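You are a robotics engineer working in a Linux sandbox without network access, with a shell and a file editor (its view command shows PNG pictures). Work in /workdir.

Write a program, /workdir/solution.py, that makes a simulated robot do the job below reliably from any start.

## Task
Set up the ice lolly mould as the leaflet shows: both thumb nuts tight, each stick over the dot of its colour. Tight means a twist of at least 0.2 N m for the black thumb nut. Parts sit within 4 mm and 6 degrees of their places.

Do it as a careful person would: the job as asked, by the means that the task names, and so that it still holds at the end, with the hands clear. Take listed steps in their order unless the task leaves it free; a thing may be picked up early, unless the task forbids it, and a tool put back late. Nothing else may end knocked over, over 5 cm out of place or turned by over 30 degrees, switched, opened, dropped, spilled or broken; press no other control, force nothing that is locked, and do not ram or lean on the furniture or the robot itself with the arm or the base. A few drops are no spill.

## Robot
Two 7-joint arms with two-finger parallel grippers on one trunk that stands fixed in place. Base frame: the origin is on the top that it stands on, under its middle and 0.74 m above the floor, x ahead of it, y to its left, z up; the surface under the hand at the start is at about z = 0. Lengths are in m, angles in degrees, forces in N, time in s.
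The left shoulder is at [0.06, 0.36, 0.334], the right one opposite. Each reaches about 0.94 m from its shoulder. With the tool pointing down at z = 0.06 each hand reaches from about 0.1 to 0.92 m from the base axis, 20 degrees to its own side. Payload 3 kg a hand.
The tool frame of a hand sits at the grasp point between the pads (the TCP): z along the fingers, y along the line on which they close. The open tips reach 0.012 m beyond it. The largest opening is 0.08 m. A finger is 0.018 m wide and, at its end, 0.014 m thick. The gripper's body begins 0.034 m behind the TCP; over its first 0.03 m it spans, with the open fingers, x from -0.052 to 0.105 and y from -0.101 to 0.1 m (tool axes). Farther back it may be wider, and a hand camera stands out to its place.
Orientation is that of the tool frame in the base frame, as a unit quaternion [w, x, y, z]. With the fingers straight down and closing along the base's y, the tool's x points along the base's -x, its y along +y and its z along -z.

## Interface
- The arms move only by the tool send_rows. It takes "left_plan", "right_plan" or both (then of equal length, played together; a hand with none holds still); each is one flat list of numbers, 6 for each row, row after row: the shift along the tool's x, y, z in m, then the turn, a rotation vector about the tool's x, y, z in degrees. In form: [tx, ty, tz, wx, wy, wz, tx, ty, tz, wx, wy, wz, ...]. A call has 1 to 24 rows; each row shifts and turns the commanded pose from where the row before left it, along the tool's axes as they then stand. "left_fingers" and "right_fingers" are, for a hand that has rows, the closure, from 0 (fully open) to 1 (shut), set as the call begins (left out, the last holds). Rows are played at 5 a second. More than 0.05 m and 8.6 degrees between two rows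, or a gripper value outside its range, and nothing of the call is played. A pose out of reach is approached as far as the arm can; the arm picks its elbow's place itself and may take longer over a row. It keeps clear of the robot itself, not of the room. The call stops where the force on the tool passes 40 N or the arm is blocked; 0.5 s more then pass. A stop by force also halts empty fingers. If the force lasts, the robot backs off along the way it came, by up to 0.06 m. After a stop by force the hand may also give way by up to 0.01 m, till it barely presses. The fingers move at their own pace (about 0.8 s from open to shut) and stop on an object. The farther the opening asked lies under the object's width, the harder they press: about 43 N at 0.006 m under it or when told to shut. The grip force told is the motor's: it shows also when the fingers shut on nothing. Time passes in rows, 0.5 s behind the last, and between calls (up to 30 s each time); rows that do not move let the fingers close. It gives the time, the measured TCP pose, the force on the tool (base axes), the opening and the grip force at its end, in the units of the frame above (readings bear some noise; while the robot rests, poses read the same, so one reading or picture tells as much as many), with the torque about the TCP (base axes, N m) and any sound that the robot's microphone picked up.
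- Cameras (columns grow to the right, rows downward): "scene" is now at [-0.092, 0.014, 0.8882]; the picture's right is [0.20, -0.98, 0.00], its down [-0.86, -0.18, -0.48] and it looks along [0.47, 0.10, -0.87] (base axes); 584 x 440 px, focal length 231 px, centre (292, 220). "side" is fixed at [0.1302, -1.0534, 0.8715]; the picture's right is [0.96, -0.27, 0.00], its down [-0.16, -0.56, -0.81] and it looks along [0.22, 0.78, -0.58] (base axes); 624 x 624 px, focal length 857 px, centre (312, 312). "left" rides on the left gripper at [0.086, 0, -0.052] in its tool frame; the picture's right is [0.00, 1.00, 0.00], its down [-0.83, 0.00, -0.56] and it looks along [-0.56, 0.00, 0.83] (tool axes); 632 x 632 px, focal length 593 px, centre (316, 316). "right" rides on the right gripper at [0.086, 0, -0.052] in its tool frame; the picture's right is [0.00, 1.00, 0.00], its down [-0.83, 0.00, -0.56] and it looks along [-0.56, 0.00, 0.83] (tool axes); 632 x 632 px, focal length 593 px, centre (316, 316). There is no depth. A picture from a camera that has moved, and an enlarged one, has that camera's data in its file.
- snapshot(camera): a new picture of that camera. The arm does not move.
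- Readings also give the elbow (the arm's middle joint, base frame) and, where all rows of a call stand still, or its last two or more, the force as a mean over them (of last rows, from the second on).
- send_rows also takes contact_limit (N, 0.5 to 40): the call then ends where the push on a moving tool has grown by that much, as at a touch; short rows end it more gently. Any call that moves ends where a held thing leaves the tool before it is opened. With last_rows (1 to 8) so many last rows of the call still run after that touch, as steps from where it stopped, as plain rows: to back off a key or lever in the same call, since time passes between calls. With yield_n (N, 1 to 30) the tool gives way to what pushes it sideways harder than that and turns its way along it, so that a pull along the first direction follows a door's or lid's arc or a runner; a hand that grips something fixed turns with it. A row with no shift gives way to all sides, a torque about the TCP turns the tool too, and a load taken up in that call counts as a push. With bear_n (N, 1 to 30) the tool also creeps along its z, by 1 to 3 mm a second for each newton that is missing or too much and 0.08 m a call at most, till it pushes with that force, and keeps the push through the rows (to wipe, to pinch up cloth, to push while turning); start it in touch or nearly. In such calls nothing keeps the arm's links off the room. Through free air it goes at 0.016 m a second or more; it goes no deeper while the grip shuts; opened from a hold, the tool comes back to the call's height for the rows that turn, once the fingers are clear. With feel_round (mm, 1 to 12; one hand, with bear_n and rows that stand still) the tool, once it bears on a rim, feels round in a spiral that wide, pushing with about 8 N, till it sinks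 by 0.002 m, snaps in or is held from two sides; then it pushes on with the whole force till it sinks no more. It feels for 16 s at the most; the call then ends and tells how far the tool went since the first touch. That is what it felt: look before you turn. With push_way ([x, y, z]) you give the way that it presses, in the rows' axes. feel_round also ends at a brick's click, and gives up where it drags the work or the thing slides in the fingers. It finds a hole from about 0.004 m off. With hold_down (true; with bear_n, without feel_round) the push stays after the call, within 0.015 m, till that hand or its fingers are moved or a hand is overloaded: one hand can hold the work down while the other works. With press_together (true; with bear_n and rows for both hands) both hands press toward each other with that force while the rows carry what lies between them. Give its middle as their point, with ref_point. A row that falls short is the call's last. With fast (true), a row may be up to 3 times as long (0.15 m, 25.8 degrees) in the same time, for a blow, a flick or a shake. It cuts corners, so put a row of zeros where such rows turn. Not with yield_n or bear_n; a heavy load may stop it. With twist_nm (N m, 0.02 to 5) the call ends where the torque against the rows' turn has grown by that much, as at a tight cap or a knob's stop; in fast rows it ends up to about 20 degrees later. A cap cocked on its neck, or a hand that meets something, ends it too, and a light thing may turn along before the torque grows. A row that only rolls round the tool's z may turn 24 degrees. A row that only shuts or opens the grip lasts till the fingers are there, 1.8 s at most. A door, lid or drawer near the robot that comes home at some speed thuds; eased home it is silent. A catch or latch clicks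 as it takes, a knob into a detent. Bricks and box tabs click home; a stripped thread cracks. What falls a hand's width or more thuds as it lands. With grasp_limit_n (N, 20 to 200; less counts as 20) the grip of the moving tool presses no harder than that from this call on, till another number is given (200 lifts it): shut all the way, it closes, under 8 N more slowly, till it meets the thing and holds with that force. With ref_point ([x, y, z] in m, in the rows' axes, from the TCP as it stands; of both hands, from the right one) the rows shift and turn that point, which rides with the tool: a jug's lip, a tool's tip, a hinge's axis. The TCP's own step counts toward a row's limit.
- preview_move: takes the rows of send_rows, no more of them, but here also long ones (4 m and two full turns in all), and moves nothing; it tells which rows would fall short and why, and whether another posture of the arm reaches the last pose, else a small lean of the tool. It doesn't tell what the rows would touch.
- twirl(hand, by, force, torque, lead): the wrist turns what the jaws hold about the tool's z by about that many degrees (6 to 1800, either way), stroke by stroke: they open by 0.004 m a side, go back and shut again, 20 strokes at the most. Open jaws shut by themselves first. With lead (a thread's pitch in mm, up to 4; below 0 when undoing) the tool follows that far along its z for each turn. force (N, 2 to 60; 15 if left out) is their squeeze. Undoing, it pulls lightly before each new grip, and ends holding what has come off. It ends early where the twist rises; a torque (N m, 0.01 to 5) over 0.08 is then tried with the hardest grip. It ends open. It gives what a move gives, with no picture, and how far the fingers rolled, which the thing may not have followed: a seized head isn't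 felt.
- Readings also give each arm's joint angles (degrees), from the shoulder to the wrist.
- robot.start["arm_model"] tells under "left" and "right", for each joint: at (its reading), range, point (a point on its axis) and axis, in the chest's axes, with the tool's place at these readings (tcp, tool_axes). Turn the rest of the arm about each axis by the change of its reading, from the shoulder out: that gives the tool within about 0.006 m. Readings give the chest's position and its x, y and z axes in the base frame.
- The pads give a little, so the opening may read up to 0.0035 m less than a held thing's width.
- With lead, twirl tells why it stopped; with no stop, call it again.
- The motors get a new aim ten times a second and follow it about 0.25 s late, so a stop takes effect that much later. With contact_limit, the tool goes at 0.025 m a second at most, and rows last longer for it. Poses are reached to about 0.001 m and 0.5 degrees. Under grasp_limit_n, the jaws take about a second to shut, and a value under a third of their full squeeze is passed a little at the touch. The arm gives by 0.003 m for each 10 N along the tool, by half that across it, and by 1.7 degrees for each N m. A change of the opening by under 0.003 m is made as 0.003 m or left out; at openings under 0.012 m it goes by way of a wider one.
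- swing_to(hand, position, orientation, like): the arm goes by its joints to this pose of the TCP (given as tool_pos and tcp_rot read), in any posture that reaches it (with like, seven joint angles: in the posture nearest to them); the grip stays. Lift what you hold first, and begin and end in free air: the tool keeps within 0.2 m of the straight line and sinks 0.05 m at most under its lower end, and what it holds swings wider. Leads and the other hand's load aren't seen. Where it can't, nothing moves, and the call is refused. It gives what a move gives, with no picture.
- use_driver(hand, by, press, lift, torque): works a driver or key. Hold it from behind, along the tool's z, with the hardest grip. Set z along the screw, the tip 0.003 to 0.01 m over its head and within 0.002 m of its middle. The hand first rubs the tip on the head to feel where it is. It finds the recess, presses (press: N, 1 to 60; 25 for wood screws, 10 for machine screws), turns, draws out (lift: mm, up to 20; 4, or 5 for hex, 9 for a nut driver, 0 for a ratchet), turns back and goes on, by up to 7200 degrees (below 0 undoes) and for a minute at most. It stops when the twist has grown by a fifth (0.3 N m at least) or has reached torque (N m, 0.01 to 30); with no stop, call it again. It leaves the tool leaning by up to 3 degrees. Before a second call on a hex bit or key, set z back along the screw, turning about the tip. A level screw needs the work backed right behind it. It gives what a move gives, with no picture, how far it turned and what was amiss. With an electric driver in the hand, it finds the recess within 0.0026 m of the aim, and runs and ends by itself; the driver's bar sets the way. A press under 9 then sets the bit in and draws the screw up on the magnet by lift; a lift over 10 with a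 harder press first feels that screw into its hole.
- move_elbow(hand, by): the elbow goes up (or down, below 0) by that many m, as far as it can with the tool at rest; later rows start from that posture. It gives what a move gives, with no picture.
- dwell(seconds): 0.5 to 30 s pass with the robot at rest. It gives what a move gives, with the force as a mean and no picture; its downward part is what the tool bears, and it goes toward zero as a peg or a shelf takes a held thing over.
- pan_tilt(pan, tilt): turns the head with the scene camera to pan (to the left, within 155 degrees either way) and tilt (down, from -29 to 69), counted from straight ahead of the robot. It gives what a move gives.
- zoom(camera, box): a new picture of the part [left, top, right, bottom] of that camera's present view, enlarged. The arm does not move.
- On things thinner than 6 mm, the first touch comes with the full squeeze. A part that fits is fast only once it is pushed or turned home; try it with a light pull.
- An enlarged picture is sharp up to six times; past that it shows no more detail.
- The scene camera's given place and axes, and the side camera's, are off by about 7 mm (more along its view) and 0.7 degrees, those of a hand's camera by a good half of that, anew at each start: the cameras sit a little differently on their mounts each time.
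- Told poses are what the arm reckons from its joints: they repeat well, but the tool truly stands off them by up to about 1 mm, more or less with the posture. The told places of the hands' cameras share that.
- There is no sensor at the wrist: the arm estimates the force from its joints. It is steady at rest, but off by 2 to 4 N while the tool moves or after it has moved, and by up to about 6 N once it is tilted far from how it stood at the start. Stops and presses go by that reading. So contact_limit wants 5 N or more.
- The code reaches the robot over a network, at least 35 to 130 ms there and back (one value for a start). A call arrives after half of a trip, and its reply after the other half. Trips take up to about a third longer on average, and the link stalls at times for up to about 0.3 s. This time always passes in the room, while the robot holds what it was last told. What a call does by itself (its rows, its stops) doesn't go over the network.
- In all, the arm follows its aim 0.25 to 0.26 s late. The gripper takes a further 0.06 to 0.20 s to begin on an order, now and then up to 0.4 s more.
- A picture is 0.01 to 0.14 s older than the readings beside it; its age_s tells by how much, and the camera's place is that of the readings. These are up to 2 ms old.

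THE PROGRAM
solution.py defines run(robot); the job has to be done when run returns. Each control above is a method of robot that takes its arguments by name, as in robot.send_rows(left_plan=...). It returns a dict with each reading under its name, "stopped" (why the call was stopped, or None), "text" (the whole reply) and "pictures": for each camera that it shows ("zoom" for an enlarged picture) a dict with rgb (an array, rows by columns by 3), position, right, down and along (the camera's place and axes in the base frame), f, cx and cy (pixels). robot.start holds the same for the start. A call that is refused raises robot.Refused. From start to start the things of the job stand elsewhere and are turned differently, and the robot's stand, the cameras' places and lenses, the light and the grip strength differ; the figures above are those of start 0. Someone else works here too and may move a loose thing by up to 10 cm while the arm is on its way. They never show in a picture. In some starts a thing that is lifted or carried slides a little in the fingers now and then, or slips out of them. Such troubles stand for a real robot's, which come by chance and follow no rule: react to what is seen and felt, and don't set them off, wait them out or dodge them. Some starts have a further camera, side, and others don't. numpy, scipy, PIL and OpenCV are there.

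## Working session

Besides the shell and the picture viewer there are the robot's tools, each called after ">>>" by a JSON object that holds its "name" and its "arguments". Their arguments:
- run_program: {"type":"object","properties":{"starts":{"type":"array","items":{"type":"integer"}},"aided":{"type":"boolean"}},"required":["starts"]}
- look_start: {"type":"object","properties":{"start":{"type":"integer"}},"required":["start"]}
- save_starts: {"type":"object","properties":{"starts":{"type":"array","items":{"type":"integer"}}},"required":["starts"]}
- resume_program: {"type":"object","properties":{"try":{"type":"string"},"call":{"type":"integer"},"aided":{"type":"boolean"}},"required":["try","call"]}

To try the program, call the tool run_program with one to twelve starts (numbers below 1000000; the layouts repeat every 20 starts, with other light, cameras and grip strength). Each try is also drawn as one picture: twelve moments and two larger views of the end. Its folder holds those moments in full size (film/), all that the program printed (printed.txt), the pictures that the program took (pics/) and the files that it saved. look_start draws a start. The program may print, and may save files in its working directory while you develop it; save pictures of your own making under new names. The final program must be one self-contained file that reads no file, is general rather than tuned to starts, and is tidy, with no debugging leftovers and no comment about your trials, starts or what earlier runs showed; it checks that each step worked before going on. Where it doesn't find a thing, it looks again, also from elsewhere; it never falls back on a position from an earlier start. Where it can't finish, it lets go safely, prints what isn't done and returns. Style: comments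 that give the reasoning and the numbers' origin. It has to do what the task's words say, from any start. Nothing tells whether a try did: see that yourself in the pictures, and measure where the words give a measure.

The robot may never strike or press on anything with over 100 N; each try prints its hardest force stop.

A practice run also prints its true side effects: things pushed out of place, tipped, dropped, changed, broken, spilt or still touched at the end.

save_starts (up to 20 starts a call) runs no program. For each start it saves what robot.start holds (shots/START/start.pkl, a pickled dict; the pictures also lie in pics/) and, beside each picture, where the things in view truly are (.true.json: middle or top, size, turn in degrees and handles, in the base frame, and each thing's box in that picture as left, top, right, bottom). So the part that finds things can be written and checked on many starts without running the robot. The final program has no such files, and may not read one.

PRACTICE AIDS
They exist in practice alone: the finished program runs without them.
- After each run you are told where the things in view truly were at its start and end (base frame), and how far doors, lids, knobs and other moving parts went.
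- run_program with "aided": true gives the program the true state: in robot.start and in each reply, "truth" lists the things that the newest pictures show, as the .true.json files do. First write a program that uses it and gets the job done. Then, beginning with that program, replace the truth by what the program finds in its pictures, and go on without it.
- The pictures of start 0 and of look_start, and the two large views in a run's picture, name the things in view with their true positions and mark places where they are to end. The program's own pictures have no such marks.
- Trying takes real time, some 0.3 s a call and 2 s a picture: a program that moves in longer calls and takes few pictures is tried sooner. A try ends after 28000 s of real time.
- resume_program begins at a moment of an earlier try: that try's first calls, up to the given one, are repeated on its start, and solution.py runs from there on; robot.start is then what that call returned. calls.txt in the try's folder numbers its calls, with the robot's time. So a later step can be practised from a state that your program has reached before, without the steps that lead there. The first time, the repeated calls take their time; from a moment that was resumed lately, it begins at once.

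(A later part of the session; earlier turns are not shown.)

```bash
cd /workdir && cat src/p3_arm.py src/p4_plan.py
```

```text
# ---------------------------------------------------------------- the arms

BENCH = ((-0.08, -0.9), (0.76, 0.9))    # the most that the table can span, from the arms' feet on
DOWN = pose(pitch=180)                  # the tool with its fingers straight down
# The hand camera as drawn: 0.0864 m out, 0.052 m back, leaning in by 34.2 degrees.
LEAN = 34.22
MOUNT = pose(0.0864, 0, -0.052, pitch=-LEAN) @ pose(yaw=90)
# Shoulder to elbow to wrist to TCP with all joints at zero, from arm_model's points.
UPPER_ARM, FOREARM = np.array([0.0825, 0, 0.316]), np.array([-0.0825, 0, 0.384])
WRIST = np.array([-0.088, 0, 0.207])
OPEN = 0.08


class Trouble(Exception):
    """A step did not work out; it may be tried again after a new look."""


class Slip(Trouble):
    """A part has left the fingers."""

    def __init__(self, thing):
        super().__init__(f"the {thing.shape.name} slipped out of the fingers")
        self.thing = thing


class Refusal(Trouble):
    """The robot would not begin a move."""


def finger_solids(gap):
    """The fingers as the hand camera sees them, in the tool's frame."""
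    return [np.array([(x, side * (gap / 2 + y), z) for x in (-0.0105, 0.0105)
                      for y, z in ((0, 0.013), (0.016, 0.013), (0, -0.034), (0.034, -0.034))])
            for side in (-1, 1)]


@functools.cache
def hand_boxes(gap):
    """Low and high corners of boxes around the hand, in the tool's frame."""
    g = gap / 2
    return np.array([
        ((-0.009, g, -0.010), (0.009, g + 0.015, 0.012)),           # finger tips
        ((-0.009, -g - 0.015, -0.010), (0.009, -g, 0.012)),
        ((-0.011, g, -0.034), (0.011, g + 0.026, -0.010)),          # finger roots
        ((-0.011, -g - 0.026, -0.034), (0.011, -g, -0.010)),
        ((-0.023, -0.102, -0.070), (0.023, 0.102, -0.034)),         # palm
        ((-0.032, -0.102, -0.100), (0.032, 0.102, -0.070)),
        ((-0.052, -0.025, -0.125), (0.118, 0.025, -0.042)),         # camera and its clamp
        ((-0.047, -0.095, -0.160), (0.047, 0.095, -0.100))])        # last link


def balls(a, b, radius):
    """Balls (x, y, z, radius) that fill a rod from a to b."""
    span = np.subtract(b, a)
    count = int(norm(span) / 0.03) + 2
    rod = np.full((count, 4), radius)
    rod[:, :3] = a + np.arange(count)[:, None] / (count - 1) * span
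    return rod


# The head's mast leans back from a bracket on a round foot between the arms.
MAST = np.vstack([balls((0, 0, 0.11), (-0.16, 0, 0.85), 0.025),
                  balls((-0.08, 0, 0.08), (0.04, 0, 0.08), 0.036),
                  balls((0, 0, 0.01), (0, 0, 0.04), 0.055)])


class Arm:
    def __init__(self, robot, readings, side):
        self.robot, self.readings, self.side = robot, readings, side
        model = robot.start["arm_model"][side]
        self.shoulder = np.add(robot.start["chest position"], model["point"][0])
        self.column = balls(self.shoulder * (1, 1, 0), self.shoulder, 0.069)
        self.low, self.high = np.array(model["range"], float).T
        self.out = 1 if side == "left" else -1
        # The left arm is the right one's mirror image: its rolling joints count backwards.
        self.signs = np.where(np.arange(7) % 2, 1, -self.out)
        self.mount = MOUNT
        self.barred = []            # poses that the robot would not or could not reach
        self.aim = self.tool        # the commanded pose, from which rows count
        self.held = self.grip = None
        self.grasp = None           # the tool in the held part's frame, as last measured

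    def read(self, name):
        return np.array(self.readings[f"{self.side}_{name}"], float)

    @property
    def tool(self):
        return rigid(Rotation.from_quat(np.roll(self.read("tcp_rot"), -1)).as_matrix(),
                     self.read("tool_pos"))

    @property
    def joints(self):
        return self.read("joint angles")

    @property
    def gap(self):
        return float(self.read("finger_gap"))

    def forward(self, joints):
        """The tool's pose at these joint angles, and balls that fill the moving links."""
        q = joints * self.signs
        R = turn(2, q[0]) @ turn(1, q[1]) @ turn(2, q[2])
        elbow = self.shoulder + R @ UPPER_ARM
        R = R @ turn(1, q[3])
        wrist, elbow_axis = elbow + R @ FOREARM, R[:, 1]
        R = R @ turn(2, q[4]) @ turn(1, q[5])
        tool = rigid(R @ turn(2, q[6]), wrist + R @ WRIST)
        return tool, np.vstack([balls(elbow - 0.05 * elbow_axis, elbow + 0.05 * elbow_axis, 0.065),
                                balls(elbow, wrist, 0.07),
                                balls(wrist - 0.055 * R[:, 1], wrist + 0.055 * R[:, 1], 0.055),
                                balls(*apply(tool, [(0, 0, -0.17), (0, 0, -0.25)]), 0.05)])

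    def postures(self, tool):
        """All joint angles that reach a pose, in closed form for each angle of joint 7."""
        q7 = np.arange(self.low[6], self.high[6], 1.5) * self.signs[6]
        R6 = tool[:3, :3] @ turn(2, -q7)
        span = tool[:3, 3] - R6 @ WRIST - self.shoulder
        with np.errstate(invalid="ignore"):
            # The span from shoulder to wrist sets the elbow by the law of cosines.
            bend = np.arccos(((span ** 2).sum(1) - UPPER_ARM @ UPPER_ARM - FOREARM @ FOREARM)
                             / (2 * norm(UPPER_ARM) * norm(FOREARM)))
            q4 = np.degrees(bend + np.arctan2(*UPPER_ARM[::2]) - np.arctan2(*FOREARM[::2]))
            # Joints 5 and 6 turn that span as the hand sees it into the forearm's.
            u = turn(1, -q4) @ UPPER_ARM + FOREARM
            v = np.einsum("nji,nj->ni", R6, span)
            first = np.arcsin(-v[:, 1] / u[:, 0])
            found = []
            for q5 in (first, np.pi - first):
                q6 = np.arctan2(u[:, 0] * np.cos(q5), u[:, 2]) - np.arctan2(v[:, 0], v[:, 2])
                q5, q6 = np.degrees([q5, q6])
                R = R6 @ turn(1, -q6) @ turn(2, -q5) @ turn(1, -q4)
                q1, q2, q3 = np.degrees([np.arctan2(R[:, 1, 2], R[:, 0, 2]), np.arccos(R[:, 2, 2]),
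                                         np.arctan2(R[:, 2, 1], -R[:, 2, 0])])
                found += [np.stack([q1, q2, q3, q4, q5, q6, q7], 1),
                          np.stack([q1 + 180, -q2, q3 + 180, q4, q5, q6, q7], 1)]
            q = np.vstack(found) * self.signs
            q[:, :6] = (q[:, :6] + 180) % 360 - 180
        return q[np.isfinite(q).all(1)]

    def strain(self, q):
        """How awkward postures are: near a joint's end, stretched, or twisted."""
        room = np.minimum(q - self.low, self.high - q)
        room[..., 3] = np.minimum(room[..., 3], q[..., 3] - 30)     # straight at 27 degrees
        room[..., 5] = np.minimum(room[..., 5], q[..., 5] + 5)      # wrist singular at 0
        cost = (((16 - room).clip(0) / 8) ** 2).sum(-1)
        cost += (q[..., 2] / 70) ** 2 + (q[..., 4] / 110) ** 2 + ((100 - q[..., 3]).clip(0) / 40) ** 2
        return np.where(room.min(-1) > 5, cost, np.inf)

    def upper(self, joints):
        """Balls that fill the arm from its foot to its elbow."""
        q = joints * self.signs
        R = turn(2, q[0]) @ turn(1, q[1])
        return np.vstack([self.column, balls(self.shoulder - 0.08 * R[:, 1], self.shoulder + 0.08 * R[:, 1], 0.07),
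                          balls(self.shoulder, self.shoulder + R @ turn(2, q[2]) @ UPPER_ARM, 0.07)])

    def body(self, joints):
        """Balls that fill the whole arm."""
        tool, links = self.forward(joints)
        return np.vstack([self.upper(joints), links, balls(*apply(tool, [(0, 0, -0.07), (0, 0, -0.1)]), 0.11)])

    def call(self, control, **arguments):
        """Send a control and keep its readings.  Notices a part that has gone."""
        try:
            reply = getattr(self.robot, control)(**arguments)
        except self.robot.Refused as refusal:
            raise Refusal(f"{control} was refused: {refusal}") from None
        self.readings.update(reply)
        if self.held and (self.gap < 0.3 * self.grip.width or "left the tool" in (reply["stopped"] or "")):
            thing, self.held, self.aim = self.held, None, self.tool
            thing.pose = self.tool @ inv(self.grasp)
            raise Slip(thing)
        return reply

    def rows(self, start, end, count):
        """Equal rows along the straight line between two poses."""
        step = rotvec(inv(start) @ end) / count
        shift = (end[:3, 3] - start[:3, 3]) / count
        R, spin = start[:3, :3], Rotation.from_rotvec(step, degrees=True).as_matrix()
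        rows = []
        for _ in range(count):
            rows += [*map(float, shift @ R), *map(float, step)]
            R = R @ spin
        return rows

    def can_go(self, *poses):
        """Whether the robot itself finds these straight moves in reach."""
        path = [self.aim, *poses]
        rows = sum((self.rows(a, b, 4) for a, b in zip(path, poses)), [])
        return "fall short" not in self.robot.preview_move(**{f"{self.side}_plan": rows})["text"]

    def line(self, goal, speed=0.15, touch=None):
        """Go straight to a pose.  With touch (N), stop at a contact and return False."""
        distance, angle = apart(self.aim, goal)
        # A row lasts 0.2 s and may turn by 8.6 degrees.
        left = int(max(1, np.ceil(distance / (0.2 * speed)), np.ceil(angle / 7.5)))
        limit = {"contact_limit": touch} if touch else {}
        while left:
            start, count = self.aim, min(left, 24)
            rows = self.rows(start, goal, left)[:6 * count]
            reply = self.call("send_rows", **{f"{self.side}_plan": rows}, **limit)
            for row in np.reshape(rows, (-1, 6)):
                self.aim = self.aim @ nudge(row)
            left -= count
            if touch and reply["stopped"] and "as much as was asked" in reply["stopped"]:
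                # The commanded pose stays on the line, as far along as the tool got.
                way = goal[:3, 3] - start[:3, 3]
                done = np.clip((self.tool - start)[:3, 3] @ way / (way @ way + 1e-12), 0, 1)
                self.aim = blend(start, goal, done)
                return False
            self.check(reply, goal)
        return True

    def swing(self, joints, halvings=3):
        """Go by the joints to a posture; in two halves, where one swing won't do."""
        start, goal = self.joints, self.forward(joints)[0]
        path = np.array([self.forward(q)[0][:3, 3] for q in np.linspace(start, joints, 9)])
        # swing_to's own bounds are 0.2 m off the line and 0.05 m down.
        if not halvings or (norm(path - np.linspace(path[0], path[-1], 9), axis=1).max() < 0.16
                            and path[:, 2].min() > path[[0, -1], 2].min() - 0.04):
            try:
                reply = self.call("swing_to", hand=self.side, position=goal[:3, 3].tolist(), like=joints.tolist(),
                                  orientation=np.roll(Rotation.from_matrix(goal[:3, :3]).as_quat(), 1).tolist())
                self.aim = goal
                self.check(reply, goal)
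                return
            except Refusal:
                if not halvings:
                    raise
        self.swing((start + joints) / 2, halvings - 1)
        self.swing(joints, halvings - 1)

    def check(self, reply, goal):
        """Make sure that the tool has followed its aim; if not, that goal is not tried again."""
        if reply["stopped"] or not near(self.tool, self.aim, 0.008, 3):
            self.aim = self.tool
            self.barred.append(goal)
            raise Trouble(f"the {self.side} arm fell short: {reply['stopped']}")

    def fingers(self, gap, force=200):
        """Drive the fingers to an opening; 200 N stands for no limit."""
        self.call("send_rows", grasp_limit_n=force,
                  **{f"{self.side}_plan": [0.0] * 6,
                     f"{self.side}_fingers": float(np.clip(1 - gap / OPEN, 0, 1))})

    def look(self):
        # A picture is older than its readings, so let the arm come to rest first.
        self.call("send_rows", **{f"{self.side}_plan": [0.0] * 6})
        return View(self.robot.snapshot(camera=self.side)["pictures"][self.side], self)


# ---------------------------------------------------------------- planning moves

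CORNERS = grid((0, 1), (0, 1), (0, 1))
# An idle arm waits out to its own side and high, where it hides nothing.  The bulge of
# its shoulder leaves the other arm room ahead of it, or in the second posture beside it.
PARKED = np.array([30.0, -15, -95, 116, -15, 75, 0]), np.array([-65.0, -10, 0, 120, 0, 72, 0])


def outside(boxes, points):
    """Each point's distance from the nearest of the boxes."""
    p, boxes = np.ascontiguousarray(points.T), boxes[..., None]
    beyond = np.maximum(np.maximum(boxes[:, 0] - p, p - boxes[:, 1]), 0)
    return np.sqrt((beyond ** 2).sum(1).min(0))


def box_room(boxes, where, clutter):
    """The least distance of boxes from the clutter, up to 0.03 m, and their corners."""
    corners = apply(where, np.where(CORNERS[:, None], boxes[:, 0], boxes[:, 1]).reshape(-1, 3))
    low, high = corners.min(0) - 0.03, corners.max(0) + 0.03
    close = clutter[slice(*np.searchsorted(clutter[:, 1], (low[1], high[1])))]
    close = close[(close[:, 2] > low[2]) & (close[:, 0] > low[0]) & (close[:, 0] < high[0])]
    return outside(boxes, (close - where[:3, 3]) @ where[:3, :3]).min(initial=0.03), corners


def load_room(shape, where, clutter):
    return box_room(shape.box[None], where, clutter)[0]


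def ball_room(boxes, where, *groups):
    """The least distance of boxes from some groups of balls."""
    spots = np.vstack(groups)
    return (outside(boxes, apply(inv(where), spots[:, :3])) - spots[:, 3]).min()


class Bench:
    """What stands where, and how the arms get about without touching it."""

    def __init__(self, robot):
        self.robot = robot
        readings = dict(robot.start)
        self.arms = [Arm(robot, readings, side) for side in ("left", "right")]
        self.things = []
        self.wall = 0.6         # how far ahead the arms may go; cautious until it is measured
        self.park(PARKED[0])

    def park(self, posture):
        """Choose how an idle arm waits.  The controller wants about 0.01 m between its own links."""
        self.rest = posture
        self.still = {arm: np.vstack([MAST, self.other(arm).body(posture)]) + (0, 0, 0, 0.01) for arm in self.arms}
        return True

    def other(self, arm):
        return self.arms[arm is self.arms[0]]

    def all(self, *shapes):
        return [thing for thing in self.things if thing.shape in shapes]

    def held(self):
        return [arm.held for arm in self.arms if arm.held]

    def clutter(self, but=()):
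        """Points on everything that the hand must not touch, in the order of their y."""
        but = [*but, *self.held()]
        points = np.vstack([np.zeros((0, 3))] + [apply(thing.pose, thing.shape.skin)
                                                 for thing in self.things if thing not in but])
        return np.asfortranarray(points[np.argsort(points[:, 1])])

    def floor(self, points):
        """The height of the table, or of the board on it, under each point."""
        height = np.zeros(np.shape(points)[:-1])
        for board in self.all(TRAY, HOLDER):
            over = np.abs(apply(inv(board.pose), points)) < board.shape.box[1]
            height = np.where(over[..., 0] & over[..., 1], BOARD_Z, height)
        return height

    def hand_room(self, tool, gap, clutter):
        """The hand's least distance from things, table and wall, counted up to 0.03 m."""
        room, corners = box_room(hand_boxes(gap), tool, clutter)
        return min(room, (corners[:, 2] - self.floor(corners)).min(), self.wall - corners[:, 0].max())

    def own_room(self, arm, tool, gap):
        """The hand's least distance from the rest of the robot."""
        return ball_room(hand_boxes(gap), tool, self.still[arm], arm.column + (0, 0, 0, 0.01))

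    def link_room(self, arm, joints, clutter):
        """The least distance of the arm's links from all of these."""
        links = arm.forward(joints)[1]
        low, high = links[:, :3].min(0) - 0.11, links[:, :3].max(0) + 0.11
        close = clutter[(clutter[:, 2] > low[2]) & (clutter[:, 0] < high[0])]
        spots = np.vstack([self.still[arm], np.c_[close, np.zeros(len(close))]])
        gaps = cdist(links[:, :3], spots[:, :3]) - links[:, 3:] - spots[:, 3]
        return min(gaps.min(), (links[:, 2] - links[:, 3]).min(),
                   self.wall - (links[:, 0] + links[:, 3]).max())

    def reach(self, arm, poses, gap, clutter):
        """The cost of going straight through these poses, and the posture to begin in."""
        if (any(self.hand_room(tool, gap, clutter) < 0.0004 for tool in poses[::-1])
                or any(near(tool, barred, 0.01, 5) for barred in arm.barred for tool in poses)):
            return np.inf, None
        own = min(self.own_room(arm, tool, gap) for tool in poses)
        if own < 0 or not np.isfinite(arm.strain(arm.postures(poses[-1]))).any():
            return np.inf, None
        q = arm.postures(poses[0])
        cost = arm.strain(q)
        chain, cost = [q[cost < 10]], cost[cost < 10]
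        for tool in poses[1:]:      # the arm takes the nearest posture; a jump means there is none
            q = arm.postures(tool)
            if not len(q) or not np.isfinite(cost).any():
                return np.inf, None
            q = q[cdist(chain[-1], q).argmin(1)]
            jump = np.abs(q - chain[-1]).max(1)
            cost = np.maximum(cost, arm.strain(q) + ((jump - 25).clip(0) / 10) ** 2)
            chain.append(q)
        best = np.inf, None
        cost = cost + (max(0, 0.04 - own) / 0.02) ** 2
        for i in np.argsort(cost)[::2]:
            if cost[i] > min(best[0] - 0.1, 10):
                break
            links = min(self.link_room(arm, q[i], clutter) for q in (chain[0], chain[-1]))
            total = cost[i] + (max(0, 0.04 - links) / 0.02) ** 2
            if links > 0.005 and total < best[0]:
                best = total, chain[0][i]
        return best

    def room_at(self, arm, joints, clutter):
        """The least distance of arm, hand and load from anything, in one posture."""
        tool = arm.forward(joints)[0]
        rooms = [self.hand_room(tool, arm.gap, clutter), self.own_room(arm, tool, arm.gap),
                 self.link_room(arm, joints, clutter)]
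        if arm.held:        # the robot keeps clear of itself, but knows nothing of its load
            shape, where = arm.held.shape, tool @ inv(arm.grasp)
            rooms += [load_room(shape, where, clutter),
                      ball_room(shape.box[None], where, self.still[arm], arm.upper(joints))]
        return min(rooms)

    def route(self, arm, goal, refused):
        """Postures to swing through, so that the way to the goal is clear."""
        clutter, start = self.clutter(), arm.joints

        def clear(a, b, margin):
            if any(np.abs(np.r_[a, b] - swing).max() < 12 for swing in refused):
                return False
            count = max(12, int(np.abs(b - a)[:6].max() / 4))
            return all(self.room_at(arm, a + k / count * (b - a), clutter) >= margin
                       for k in sorted(range(1, count), key=lambda k: k % 4))

        # Leaning the shoulder back lifts the hand and bending the elbow draws it in.
        # The arm's turn, its stretch and the hand's roll may each be done early or late.
        vias = []
        for (lift, bend), (turned, stretched), rolled, twist in itertools.product(
                ((0, 0), (15, 0), (20, 20), (15, -15), (30, 0), (0, -25), (40, 25), (30, -20)),
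                ((0.5, 0.5), (0.5, 0.2), (0.5, 0.8), (0.25, 0.25), (0.75, 0.75), (0, 0), (1, 1)),
                (0.5, 1, 0), (1, 0)):
            via = start + np.array([turned, stretched] * 3 + [rolled]) * (goal - start)
            via = via * (1, 1, twist, 1, twist, 1, 1) + (0, -lift, 0, bend, 0, lift - bend, 0)
            if np.isfinite(arm.strain(via)):
                vias.append(via)
        most = min(0.028, *(self.room_at(arm, q, clutter) for q in (start, goal)))
        for margin in (most - 0.003, min(most - 0.003, 0.008)):
            if clear(start, goal, margin):
                return [goal]
            firsts, lasts = [], []
            for via in vias:
                first, last = clear(start, via, margin), clear(via, goal, margin)
                if first and last:
                    return [via, goal]
                firsts, lasts = firsts + [via] * first, lasts + [via] * last
            for first, last in itertools.product(firsts[::4], lasts[::4]):
                if clear(first, last, margin):
                    return [first, last, goal]
        return None

    def stand_off(self, arm, joints):
        """A posture like this one, 0.045 m or more from the mast and the other arm.
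        Closer than that, swing_to may find no way, while straight moves still do."""
        tool, clutter = arm.forward(joints)[0], self.clutter()
        best, most = joints, self.own_room(arm, tool, arm.gap)
        for yaw in range(0, 360, 30) if most < 0.045 else ():
            aside = pose(*turn(2, yaw) @ (0.06, 0, 0.02)) @ tool
            q = min(arm.postures(aside), key=lambda q: norm(q - joints), default=joints)
            room = self.own_room(arm, aside, arm.gap)
            if (room > most and np.abs(q - joints).max() < 25 and arm.strain(q) < 10
                    and self.room_at(arm, q, clutter) > 0.008):
                best, most = q, room
        return best

    def travel(self, arm, joints):
        """Swing to a posture, after the other arm has made room."""
        idle = self.other(arm)
        if np.abs(idle.joints - self.rest)[:4].max() > 15 and joints is not self.rest:
            self.travel(idle, self.rest)
        here, refused = arm.joints, []
        start, goal = self.stand_off(arm, here), self.stand_off(arm, joints)
        if start is not here:
            arm.line(arm.forward(start)[0])
        while len(refused) < 5 and (route := self.route(arm, goal, refused)):
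            try:
                for posture in route:
                    arm.swing(posture)
                if goal is not joints:
                    arm.line(arm.forward(joints)[0])
                return
            except Refusal:
                refused.append(np.r_[arm.joints, posture])
        arm.barred.append(arm.forward(joints)[0])
        raise Refusal(f"the {arm.side} arm has no clear way")

    def look_from(self, arm, tools):
        """A picture from the best of some tool poses, each given with a cost; or None."""
        clutter = self.clutter()
        options = [(extra, *self.reach(arm, [tool], OPEN, clutter)) for extra, tool in tools]
        for _, cost, joints in sorted(options, key=lambda entry: entry[0] + entry[1])[:2]:
            if np.isfinite(cost) and self.room_at(arm, joints, clutter) > 0.005:
                with contextlib.suppress(Refusal):
                    self.travel(arm, joints)
                    return arm.look()
        return None

    def draw_back(self, arm):
        """Straight up and away from the wall, which a swing's arc could meet."""
        x, y, z = arm.aim[:3, 3]
        arm.line(pose(min(0, self.wall - 0.22 - x), 0, max(0, 0.36 - z)) @ arm.aim, speed=0.2)


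def facing(point, yaw, pitch, distance):
    """The tool pose whose camera looks at a point from that far."""
    R = (pose(yaw=yaw) @ DOWN @ pose(pitch=pitch))[:3, :3]
    return rigid(R, point - R @ apply(MOUNT, (0, 0, distance)))
```

```bash
cd /workdir && cat src/p5_find.py
```

```text
# ---------------------------------------------------------------- finding things

# How far a fit may move a thing from its guess: x, y, z, then the turns about them.
ON_ITS_FOOT = (0.01, 0.01, 0.001, 0.1, 0.1, 8)
UNCALIBRATED = (0.015, 0.015, 0.01, 0.5, 0.5, 8)
ANYHOW = (0.01, 0.01, 0.01, 10, 10, 10)
YAWS = {CUP: range(0, 180, 10), CUP_SIDE: range(0, 360, 6), BAR: range(0, 180, 2), NUT: range(0, 360, 30)}
SURE = 0.7      # the share of its edges that must be seen to believe in a thing


def best_fit(shape, views, rest, slack, blockers=()):
    """The one pose of a big thing that any of the views shows best, or None."""
    found = []
    for view in views:
        for guess in scan(view, shape, rest, range(0, 180, 2), 1, blockers):
            where, score = fit(shape, guess, [view], slack, 5, blockers)
            shown = view.shows(view.project(apply(where, shape.skin))).mean()
            if score > SURE and shown > 0.6:
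                found.append((score * shown, where))
    return max(found, key=lambda entry: entry[0])[1] if found else None


def find_back_edge(views):
    """How far ahead the table ends, where its beige gives way to the wall's grey; or None."""
    xs, ys = np.arange(0.62, 0.85, 0.004), np.arange(-0.9, 0.9, 0.01)
    merit = np.zeros(len(xs))
    for view in views:
        points = grid(xs, ys, [0]).reshape(len(xs), -1, 3)
        before, beyond = (view.project(points + (step, 0, 0)) for step in (-0.012, 0.012))
        seen = view.shows(before) & view.shows(beyond) & ~view.covered(points, view.fingers, 8)
        step = (pick(view.key("blue"), beyond) - pick(view.key("blue"), before))[..., 0]
        merit += (np.tanh(step / STEP["blue"]) * seen).sum(1)
    return xs[np.convolve(merit, np.ones(5), "same").argmax()] if merit.max() > 15 else None     # 0.15 m of it


def find_leaflet(scene, views):
    """The leaflet: roughly as the one big patch of print, then by its white border."""
    def on_sheet(up, across):
        return np.stack([0.193 * up, across, 0.265 * up.clip(0)], 1)

    # Print has edges both ways, a table's edge only one.
    busy = np.minimum(*(cv2.blur(np.tanh(np.abs(slope) / 4), (5, 5))
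                        for slope in np.gradient(scene.key("dark"))))
    up, across = grid(np.linspace(-0.15, 1.15, 14), np.linspace(-0.25, 0.25, 26)).T
    weight = np.where((np.abs(up - 0.5) < 0.5) & (np.abs(across) < 0.205), 1, -1)
    places = grid(np.arange(0.35, 0.7, 0.01), np.arange(-0.6, 0.6, 0.01), [0])
    merit = pick(busy, scene.project(places[:, None] + on_sheet(up, across)))[..., 0] @ weight

    # Pairs of points 0.008 m to either side of the lower half of its border.
    border, ways = along(np.array([(0, 0.21), (0, -0.21), (0.33, -0.21), (0.33, 0.21)]), 0.015)
    pairs = [(border + step * ways[:, ::-1] * (-1, 1))[border[:, 0] < 0.16] for step in (0.008, -0.008)]
    pairs = np.array([on_sheet(side[:, 0] / 0.33, side[:, 1]) for side in pairs])
    shifts = np.arange(-0.07, 0.071, 0.007)
    poses = [pose(*places[merit.argmax()] + (x, y, 0), yaw)
             for x, y, yaw in grid(shifts, shifts, range(-12, 13, 3))]
    points = np.array([apply(where, pairs) for where in poses])
    merit = np.zeros(len(poses))
    for view in views:
        uv = view.project(points)
        seen = (view.shows(uv) & ~view.covered(points, view.fingers, 3)).all(1)
        paper, table = (pick(view.key("blue"), uv[:, k])[..., 0] for k in (0, 1))
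        merit += (np.tanh((paper - table) / STEP["blue"]) * seen).sum(1)
    return poses[merit.argmax()]


def brightness(view, where, points):
    """Grey values at points of a thing, in rising order (one NaN if none is seen)."""
    grey = np.sort(view.colours(apply(where, points)).mean(1))
    return grey if len(grey) else np.array([np.nan])


def looks_right(shape, where, view):
    """Whether the colours at a fitted pose are those of the part, not just the edges."""
    if view.aspect(shape, where) is CUP_SIDE:       # a mirror has no colour of its own
        return True
    if shape is CUP:        # the inside mirrors itself and is black, but for some streaks
        inside = brightness(view, where, grid(np.linspace(-0.008, 0.008, 5),
                                              np.linspace(-0.018, 0.018, 9), [0]))
        around = brightness(view, where, along(ring(0.02, 0.031, 0.015, 0), 0.005)[0])
        return len(inside) > 25 and np.percentile(inside, 30) < 0.4 * np.percentile(around, 70)
    if shape is NUT:
        disc = ring(0.009, 0.009, 0.009, -0.005)
        face = brightness(view, where, disc)
        around = brightness(view, pose(*apply(where, shape.middle)), ring(0.026, 0.026, 0.026, 0))
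        return (len(face) > 12 and np.percentile(face, 75) < 0.65 * np.percentile(around, 80)
                and view.share(apply(where, disc), "blue") < 0.5)       # as the holder's pockets are
    if shape is BAR:        # a much purer blue than the cup holder's
        rgb = view.colours(apply(where, grid(np.linspace(-0.13, 0.13, 27), (-0.01, 0.01), [-0.004])))
        return len(rgb) > 8 and np.median((rgb[:, 2] - rgb[:, 0]) / (rgb[:, 2] + 1)) > 0.4
    return view.share(apply(where, grid([0], [0], np.linspace(-0.085, -0.005, 16))), shape.key) > 0.35


class Scout(Bench):
    """Finds the things on the bench."""

    def __init__(self, robot):
        super().__init__(robot)
        self.frame = self.dots = self.ends = None
        self.lost = []          # parts that are not where they were last seen
        self.searched = []      # shapes and places for which a close look found nothing
        self.lookouts = itertools.cycle([(0.35, 0), (0.32, 0.04), (0.28, -0.05)])

    def blockers(self, but=()):
        """The solids that may hide something or be taken for it."""
        but = [*but, *self.held()]
        return [solid for thing in self.things if thing not in but
                and thing.shape not in (TRAY, HOLDER) for solid in thing.solids()]

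    def overhead(self):
        """Pictures straight down on the whole bench, each time from other places."""
        # From 0.62 m a picture spans 0.66 m, so every spot is in two of them.
        x, shift = next(self.lookouts)
        views = [self.look_from(arm, [(0, facing((x, y * arm.out + shift, 0), 0, LEAN, 0.62))])
                 for arm in self.arms for y in (0.62, 0.37, 0.12)]
        return [view for view in views if view]

    def view_of(self, arm, point, yaw, distance, pitches=(0, 15, -15)):
        """A picture of a point from about this side, or None if the arm can't get there."""
        return self.look_from(arm, [(abs(off) / 50 + abs(pitch - pitches[0]) / 15,
                                     facing(point, yaw + off, pitch, distance))
                                    for off in (0, -25, 25) for pitch in pitches])

    def calibrate(self, arm, overhead, skew):
        """Find how this hand's camera sits, from pictures of the frame all around.

        An error of the mount turns with the hand while the frame stays put, which
        tells the two apart.  Returns the pictures.
        """
        frame = self.frame
        middle = apply(frame.pose, (0, 0, DECK_Z))
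        sides = sorted((heading(frame.pose) + skew + k * 90 + 45 * arm.out + 180) % 360 - 180 - 45 * arm.out
                       for k in range(4))
        views = [self.view_of(arm, middle, yaw, 0.29) for yaw in sides]    # all of it in view
        views = [view for view in views if view]
        rough = [(np.c_[np.eye(2), -view.tool[:2, :2]], guess[:2, 3]) for view in views
                 for guess in scan(view, FRAME, pose(), [heading(frame.pose)], 1, around=(*middle[:2], 0.05))]
        score = 0
        if len(rough) > 1:
            x = np.linalg.lstsq(*map(np.concatenate, zip(*rough)), rcond=None)[0]
            frame.pose[:2, 3], arm.mount = x[:2], pose(*x[2:]) @ arm.mount
            for _ in range(2):
                start = arm.mount

                def place(x):
                    arm.mount = start @ nudge(x[3:])
                    return frame.pose @ pose(x[0], x[1], 0, x[2])

                # The mounts are off by some 4 mm and 0.4 degrees, more along the view.
                frame.pose, score = settle(FRAME, views + overhead, place,
                                           (0.01, 0.01, 2, 0.004, 0.004, 0.008, 0.5, 0.5, 0.5), 20)
        log('calibrated', arm.side, (1000 * (inv(MOUNT) @ arm.mount)[:3, 3]).round(1), round(score, 2))  #DEV
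        if score < 0.8:
            arm.mount = MOUNT
            raise Trouble(f"the {arm.side} camera could not be calibrated on the frame")
        return views

    def read_dots(self, views):
        """The dots' colours in the order of PLACES; they are on one long side only."""
        votes = {side: np.zeros((len(PLACES), len(COLOURS))) for side in (-1, 1)}
        for view, side in itertools.product(views, votes):
            if side * apply(inv(self.frame.pose), view.camera[:3, 3])[1] < DOT_Y + 0.025:
                continue
            for i, x in enumerate(PLACES):
                dot, paper = (view.colours(apply(self.frame.pose, grid(x + np.array(steps), [side * DOT_Y], [DOT_Z])))
                              for steps in ((-0.003, 0, 0.003), (-0.017, -0.013, 0.013, 0.017)))
                if len(dot) and len(paper):     # the white around a dot takes the colour cast out
                    rgb = np.median(dot, 0) / (np.median(paper, 0) + 1)
                    votes[side][i] += [np.clip(KEYS[colour](*rgb) - 0.08, 0, 0.5) for colour in COLOURS]
        # Through the open side other things show, but no colour at all six places.
        votes = max(votes.values(), key=lambda v: v.max(1).min())
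        self.dots = [COLOURS[k] for k in votes.argmax(1)]
        log('dots', self.dots, np.sort(votes)[:, -2:].T.round(2).tolist())  #DEV
        if not votes.max(1).all() or any(self.dots.count(c) != COUNTS[STICKS[c]] for c in COLOURS):
            raise Trouble("the dots on the frame could not be read")

    def table_ends(self, views):
        """How far the table goes to the right and left, by its colour."""
        ends = []
        for arm in self.arms[::-1]:
            own = [view for view in views if view.arm is arm]
            xs = np.arange(0.08, 0.68, 0.01)
            rgb = np.vstack([view.colours(grid(xs, np.arange(-0.4, 0.4, 0.01), [0])) for view in own])
            warmth = (rgb[:, 0] - rgb[:, 2]) / (rgb.sum(1) + 1)
            table = np.median(rgb[warmth > np.median(warmth)], 0)   # all else is grey or blue
            for y in np.arange(0.4, BENCH[1][1], 0.01) * arm.out:   # the arms' feet are on it
                rgb = np.vstack([view.colours(grid(xs, [y], [0])) for view in own])
                alike = (norm(unit(rgb) - unit(table), axis=1) < 0.04) & (rgb.sum(1) > 0.5 * table.sum())
                if alike.sum() <= 0.1 * len(rgb):
                    break
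            ends.append(y)
        return ends

    def loose(self, *shapes):
        return [thing for thing in self.all(*shapes or COUNTS) if thing.seat is None and thing not in self.held()]

    def seated(self, *shapes):
        return [thing for thing in self.all(*shapes or COUNTS) if thing.seat is not None]

    def lose(self, thing):
        """Strike a part off what is known; it will be searched for."""
        self.things.remove(thing)
        self.lost.append(thing)
        self.searched = []

    def spot(self, shape, views):
        """The poses of the parts of one shape that stand upright in the views, surest first."""
        blockers = self.blockers(but=self.loose())
        found = []
        for view in views:
            for guess, slack in self.guesses(shape, view, blockers):
                where, score = fit(shape, guess, [view], slack, 8, floor=self.floor(guess[:3, 3]) - 0.002)
                if (score > SURE and looks_right(shape, where, view)
                        and self.ends[0] < where[1, 3] < self.ends[1]):
                    found.append((score, where))
        poses = []
        for _, where in sorted(found, key=lambda entry: -entry[0]):
            if all(apart(where, known)[0] > 0.022 for known in poses):
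                poses.append(where)
        return poses

    def guesses(self, shape, view, blockers):
        """Rough poses of an upright part in a picture, each with the slack of its fit."""
        if shape in STICKS.values():
            for tray in self.all(TRAY):     # a stick leans in its slot by some degrees
                for x, y in TRAY_SLOTS:
                    yield tray.pose @ pose(x, y, 0.086), (0.005, 0.005, 0.0005, 3, 3, 3)
            return
        # On a board, a cup stands 16 mm deep in a pocket and the bar lies on 10 mm rests.
        extra = {CUP: -0.016, BAR: 0.01, NUT: 0}[shape]
        usual = BOARD_Z + extra + shape.depth
        for guess in scan(view, shape, pose(z=usual), YAWS[shape], 1 if shape is BAR else 7, blockers):
            if not self.floor(guess[:3, 3]):
                eye = view.camera[:3, 3]
                guess[:3, 3] = eye + (guess[:3, 3] - eye) * (shape.depth - eye[2]) / (usual - eye[2])
            yield guess, ON_ITS_FOOT

    def clues(self, shape, views):
        """Points at which a missing part may be, the likeliest first."""
        # A match from above goes first, a doubtful one after the place where the part was lost.
        clues = [(0.75, thing.centre) for thing in self.lost[::-1] if thing.shape is shape]
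        clues += [(0.55, apply(self.frame.pose, (x, y, 0))) for x, y in grid((0, -0.1, 0.1), (-0.04, 0.04))]
        for view in views:
            if shape in STICKS.values():        # any patch of its colour
                known = [thing.centre + 1.3 * (solid - thing.centre) for thing in self.all(shape)
                         for solid in thing.solids()] + self.all(LEAFLET)[0].solids()
                patches = view.mask(known) * (view.key(shape.key) > PURITY[shape.key] / 2 * (view.rgb.max(2) + 20))
                _, _, stats, middles = cv2.connectedComponentsWithStats(patches.astype(np.uint8))
                clues += [(np.tanh(area / 150), view.ground(uv, 0.02))      # lying, it fills 700 pixels
                          for area, uv in zip(stats[1:, cv2.CC_STAT_AREA], middles[1:]) if area > 25]
                continue
            for rest in RESTS[shape]:
                aspect = CUP_SIDE if shape is CUP and tilt(rest) > 25 else shape
                for guess in scan(view, aspect, raised(rest, BOARD_Z / 2), YAWS[aspect], 3, self.blockers()):
                    where, score = fit(shape, guess, [view], ON_ITS_FOOT, 8)
                    if looks_right(shape, where, view):     # the other views must have it at that height, too
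                        where, agreed = fit(shape, where, views, (0.005, 0.005, 0.003, 5, 5, 5), 5)
                        clues.append(((score + agreed) / 2 - 0.15 * (tilt(rest) > 170), apply(where, shape.middle)))
        return [point for _, point in sorted(clues, key=lambda clue: -clue[0])
                if self.ends[0] < point[1] < self.ends[1] and BENCH[0][0] < point[0] < self.wall + 0.05
                and norm(point[:2]) > 0.06 and all(norm((point - arm.shoulder)[:2]) > 0.08 for arm in self.arms)]

    def close_views(self, point, distance):
        """Pictures of a point from three sides, or as many as the arms can take."""
        views = {}
        arms = ([arm for arm in self.arms if arm.held]      # a part is not taken off the table
                or sorted(self.arms, key=lambda arm: abs(norm(point - arm.shoulder) - 0.56)))
        ahead = np.degrees(np.arctan2(*(point - arms[0].shoulder)[1::-1]))
        for arm, side in itertools.product(arms, (0, 100, -100, 180, 50, -50)):
            if len(views) < 3 and side not in views:
                view = self.view_of(arm, point, ahead + side, distance, (10, -5, 22))
                if view:
                    views[side] = view
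        return list(views.values())

    def settled(self, shape, where):
        """The pose made exact, if the part lies flat.  How a thin part is rolled is hard to see."""
        centre = apply(where, shape.middle)
        for rest, spin in itertools.product(RESTS[shape], (0, 180)):
            rest = rest @ pose(yaw=spin)
            flat = pose(*centre[:2], self.floor(centre), heading(where @ inv(rest))) @ rest
            if norm(apply(flat, shape.corners) - apply(where, shape.corners), axis=1).max() < 0.004:
                return flat
        return where

    def inspect(self, shape, point):
        """Look closely round a point for a part in any attitude, and note it if it is there."""
        # What was higher than a seat has fallen since.
        point = np.r_[point[:2], max(point[2], 0.02) if point[2] < 0.125 else 0.03]
        views = self.close_views(point, 0.42 if shape is BAR else 0.3)
        taken = [thing.centre for thing in self.all(shape)]
        best, most = None, 0.5
        for z in sorted((0.02, 0.055, 0.09, 0.125), key=lambda z: abs(z - point[2])) if len(views) > 1 else ():
            for guess in hunt(shape, views, np.r_[point[:2], z], taken) if most < 0.75 else ():
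                where, score = fit(shape, fit(shape, guess, views, ANYHOW, 8)[0], views, ANYHOW, 4)
                # It must rest on something.  That alone tells an upturned nut from an upright one.
                lowest = apply(where, shape.corners)[:, 2].min()
                score -= min(0.1, 20 * np.abs(lowest - np.array([0, BOARD_Z, DECK_Z, RIM_Z, BAR_Z])).min())
                if (score > most and any(looks_right(shape, where, view) for view in views)
                        and all(norm(apply(where, shape.middle) - centre) > 0.012 for centre in taken)):
                    best, most = where, score
        log('INSPECT', shape.name, (1000 * point).round(), len(views), best is not None and fmt(best), round(most, 2))  #DEV
        if best is None:
            self.searched.append((shape, point))
        else:
            self.things.append(Thing(shape, self.settled(shape, best)))

    def still_there(self, thing, views):
        """Whether a part shows at its place in one of the views that have it, if any has."""
        views = [view for view in views if len(view.colours(apply(thing.pose, thing.shape.box))) == 2]
        fits = [fit(thing.shape, thing.pose, [view], ON_ITS_FOOT, 4) for view in views]
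        return not views or any(score > 0.5 and near(where, thing.pose, 0.005, 10)
                                and looks_right(thing.shape, where, view)
                                for view, (where, score) in zip(views, fits))

    def take_stock(self, views):
        """Check the loose parts against pictures from above, and search for those that are missing."""
        for thing in self.loose():
            if not self.still_there(thing, views):
                self.lose(thing)
        for shape, count in COUNTS.items():
            looks = 3 + count - len(self.all(shape))
            for point in self.clues(shape, views) if looks > 3 else ():
                if looks and len(self.all(shape)) < count and not any(
                        kind is shape and norm((point - place)[:2]) < 0.04 for kind, place in self.searched):
                    self.robot.tag = 'inspect'  #DEV
                    self.inspect(shape, point)
                    looks -= 1
        self.lost = [thing for thing in self.lost if len(self.all(thing.shape)) < COUNTS[thing.shape]]
        log('STOCK', *[t.shape.name + fmt(t.pose) for t in self.things if t.seat is None])  #DEV

    def find_boards(self, views):
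        """Locate the cup holder and the tray, which have the same outline."""
        blockers = self.blockers(but=self.loose())
        where = best_fit(HOLDER, views, pose(z=BOARD_Z), ON_ITS_FOOT, blockers)
        if where is not None:
            self.things.append(Thing(HOLDER, where))
            blockers.append(apply(where, prism(0.14, 0.155, 0, -BOARD_Z, 0)))
        where = best_fit(TRAY, views, pose(z=BOARD_Z), ON_ITS_FOOT, blockers)
        if where is not None:
            # Its slots are all toward one end: the end where the colours are.
            collars = np.array([(x, y, 0.046) for x, y in TRAY_SLOTS])
            self.things.append(Thing(TRAY, max(where, where @ pose(yaw=180), key=lambda T: sum(
                view.share(apply(T, collars), colour) for view in views for colour in COLOURS))))

    def move_frame(self, where):
        """Note a new pose of the frame; what is seated in it goes along."""
        shift = where @ inv(self.frame.pose)
        for thing in self.things:
            if thing is self.frame or thing.seat is not None:
                thing.pose = shift @ thing.pose

    def review(self):
        """Look the bench over again, since something is not as it was."""
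        views = self.close_views(self.frame.centre, 0.42) if self.held() else self.overhead()
        old, found = self.frame.pose, []
        seated = self.blockers(but=[thing for thing in self.things if thing.seat is None])
        for guess in [old] + [g for view in views for g in scan(view, FRAME, pose(), range(0, 180, 2), 1)]:
            guess = min(guess, guess @ pose(yaw=180), key=lambda T: apart(T, old)[1])
            found.append(fit(FRAME, guess, views, ON_ITS_FOOT, 8,
                             [apply(guess @ inv(old), solid) for solid in seated]))
        where, score = max(found, key=lambda entry: entry[1])
        log('review frame', fmt(old), fmt(where), score)  #DEV
        if score > 0.5:
            self.move_frame(level(where, 0))
        if not self.held():
            boards = self.all(TRAY, HOLDER)
            self.find_boards(views)
            self.things = [thing for thing in self.things if thing not in boards or len(self.all(thing.shape)) < 2]
            self.take_stock(views)

    def survey(self, attempt):
        """Look the bench over, calibrate both hand cameras and read the dots."""
        if not attempt:
            pictures = self.robot.start["pictures"]
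            edge = find_back_edge([View(pictures["scene"])] + [View(pictures[arm.side], arm) for arm in self.arms])
            # Trunking on the wall stands out 0.03 m over the table, at the height of the hands.
            self.wall = edge - 0.05 if edge else self.wall
        for arm in self.arms:
            self.draw_back(arm)
        for arm in self.arms:
            self.travel(arm, self.rest)
        scene = View(self.robot.snapshot(camera="scene")["pictures"]["scene"])
        views = self.overhead()
        self.things = [Thing(LEAFLET, find_leaflet(scene, views))]
        where = best_fit(FRAME, views, pose(), UNCALIBRATED, self.blockers())
        if where is None:
            raise Trouble("the mould's frame was not found")
        self.frame = Thing(FRAME, level(where, 0))
        self.things.append(self.frame)
        self.read_dots([view for arm in self.arms[::-1]
                        for view in self.calibrate(arm, [v for v in views if v.arm is arm], 15 * attempt)])
        self.ends = self.table_ends(views)
        self.find_boards(views)
        self.things += [Thing(shape, where) for shape, count in COUNTS.items()
                        for where in self.spot(shape, views)[:count]]
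        self.take_stock(views)
```

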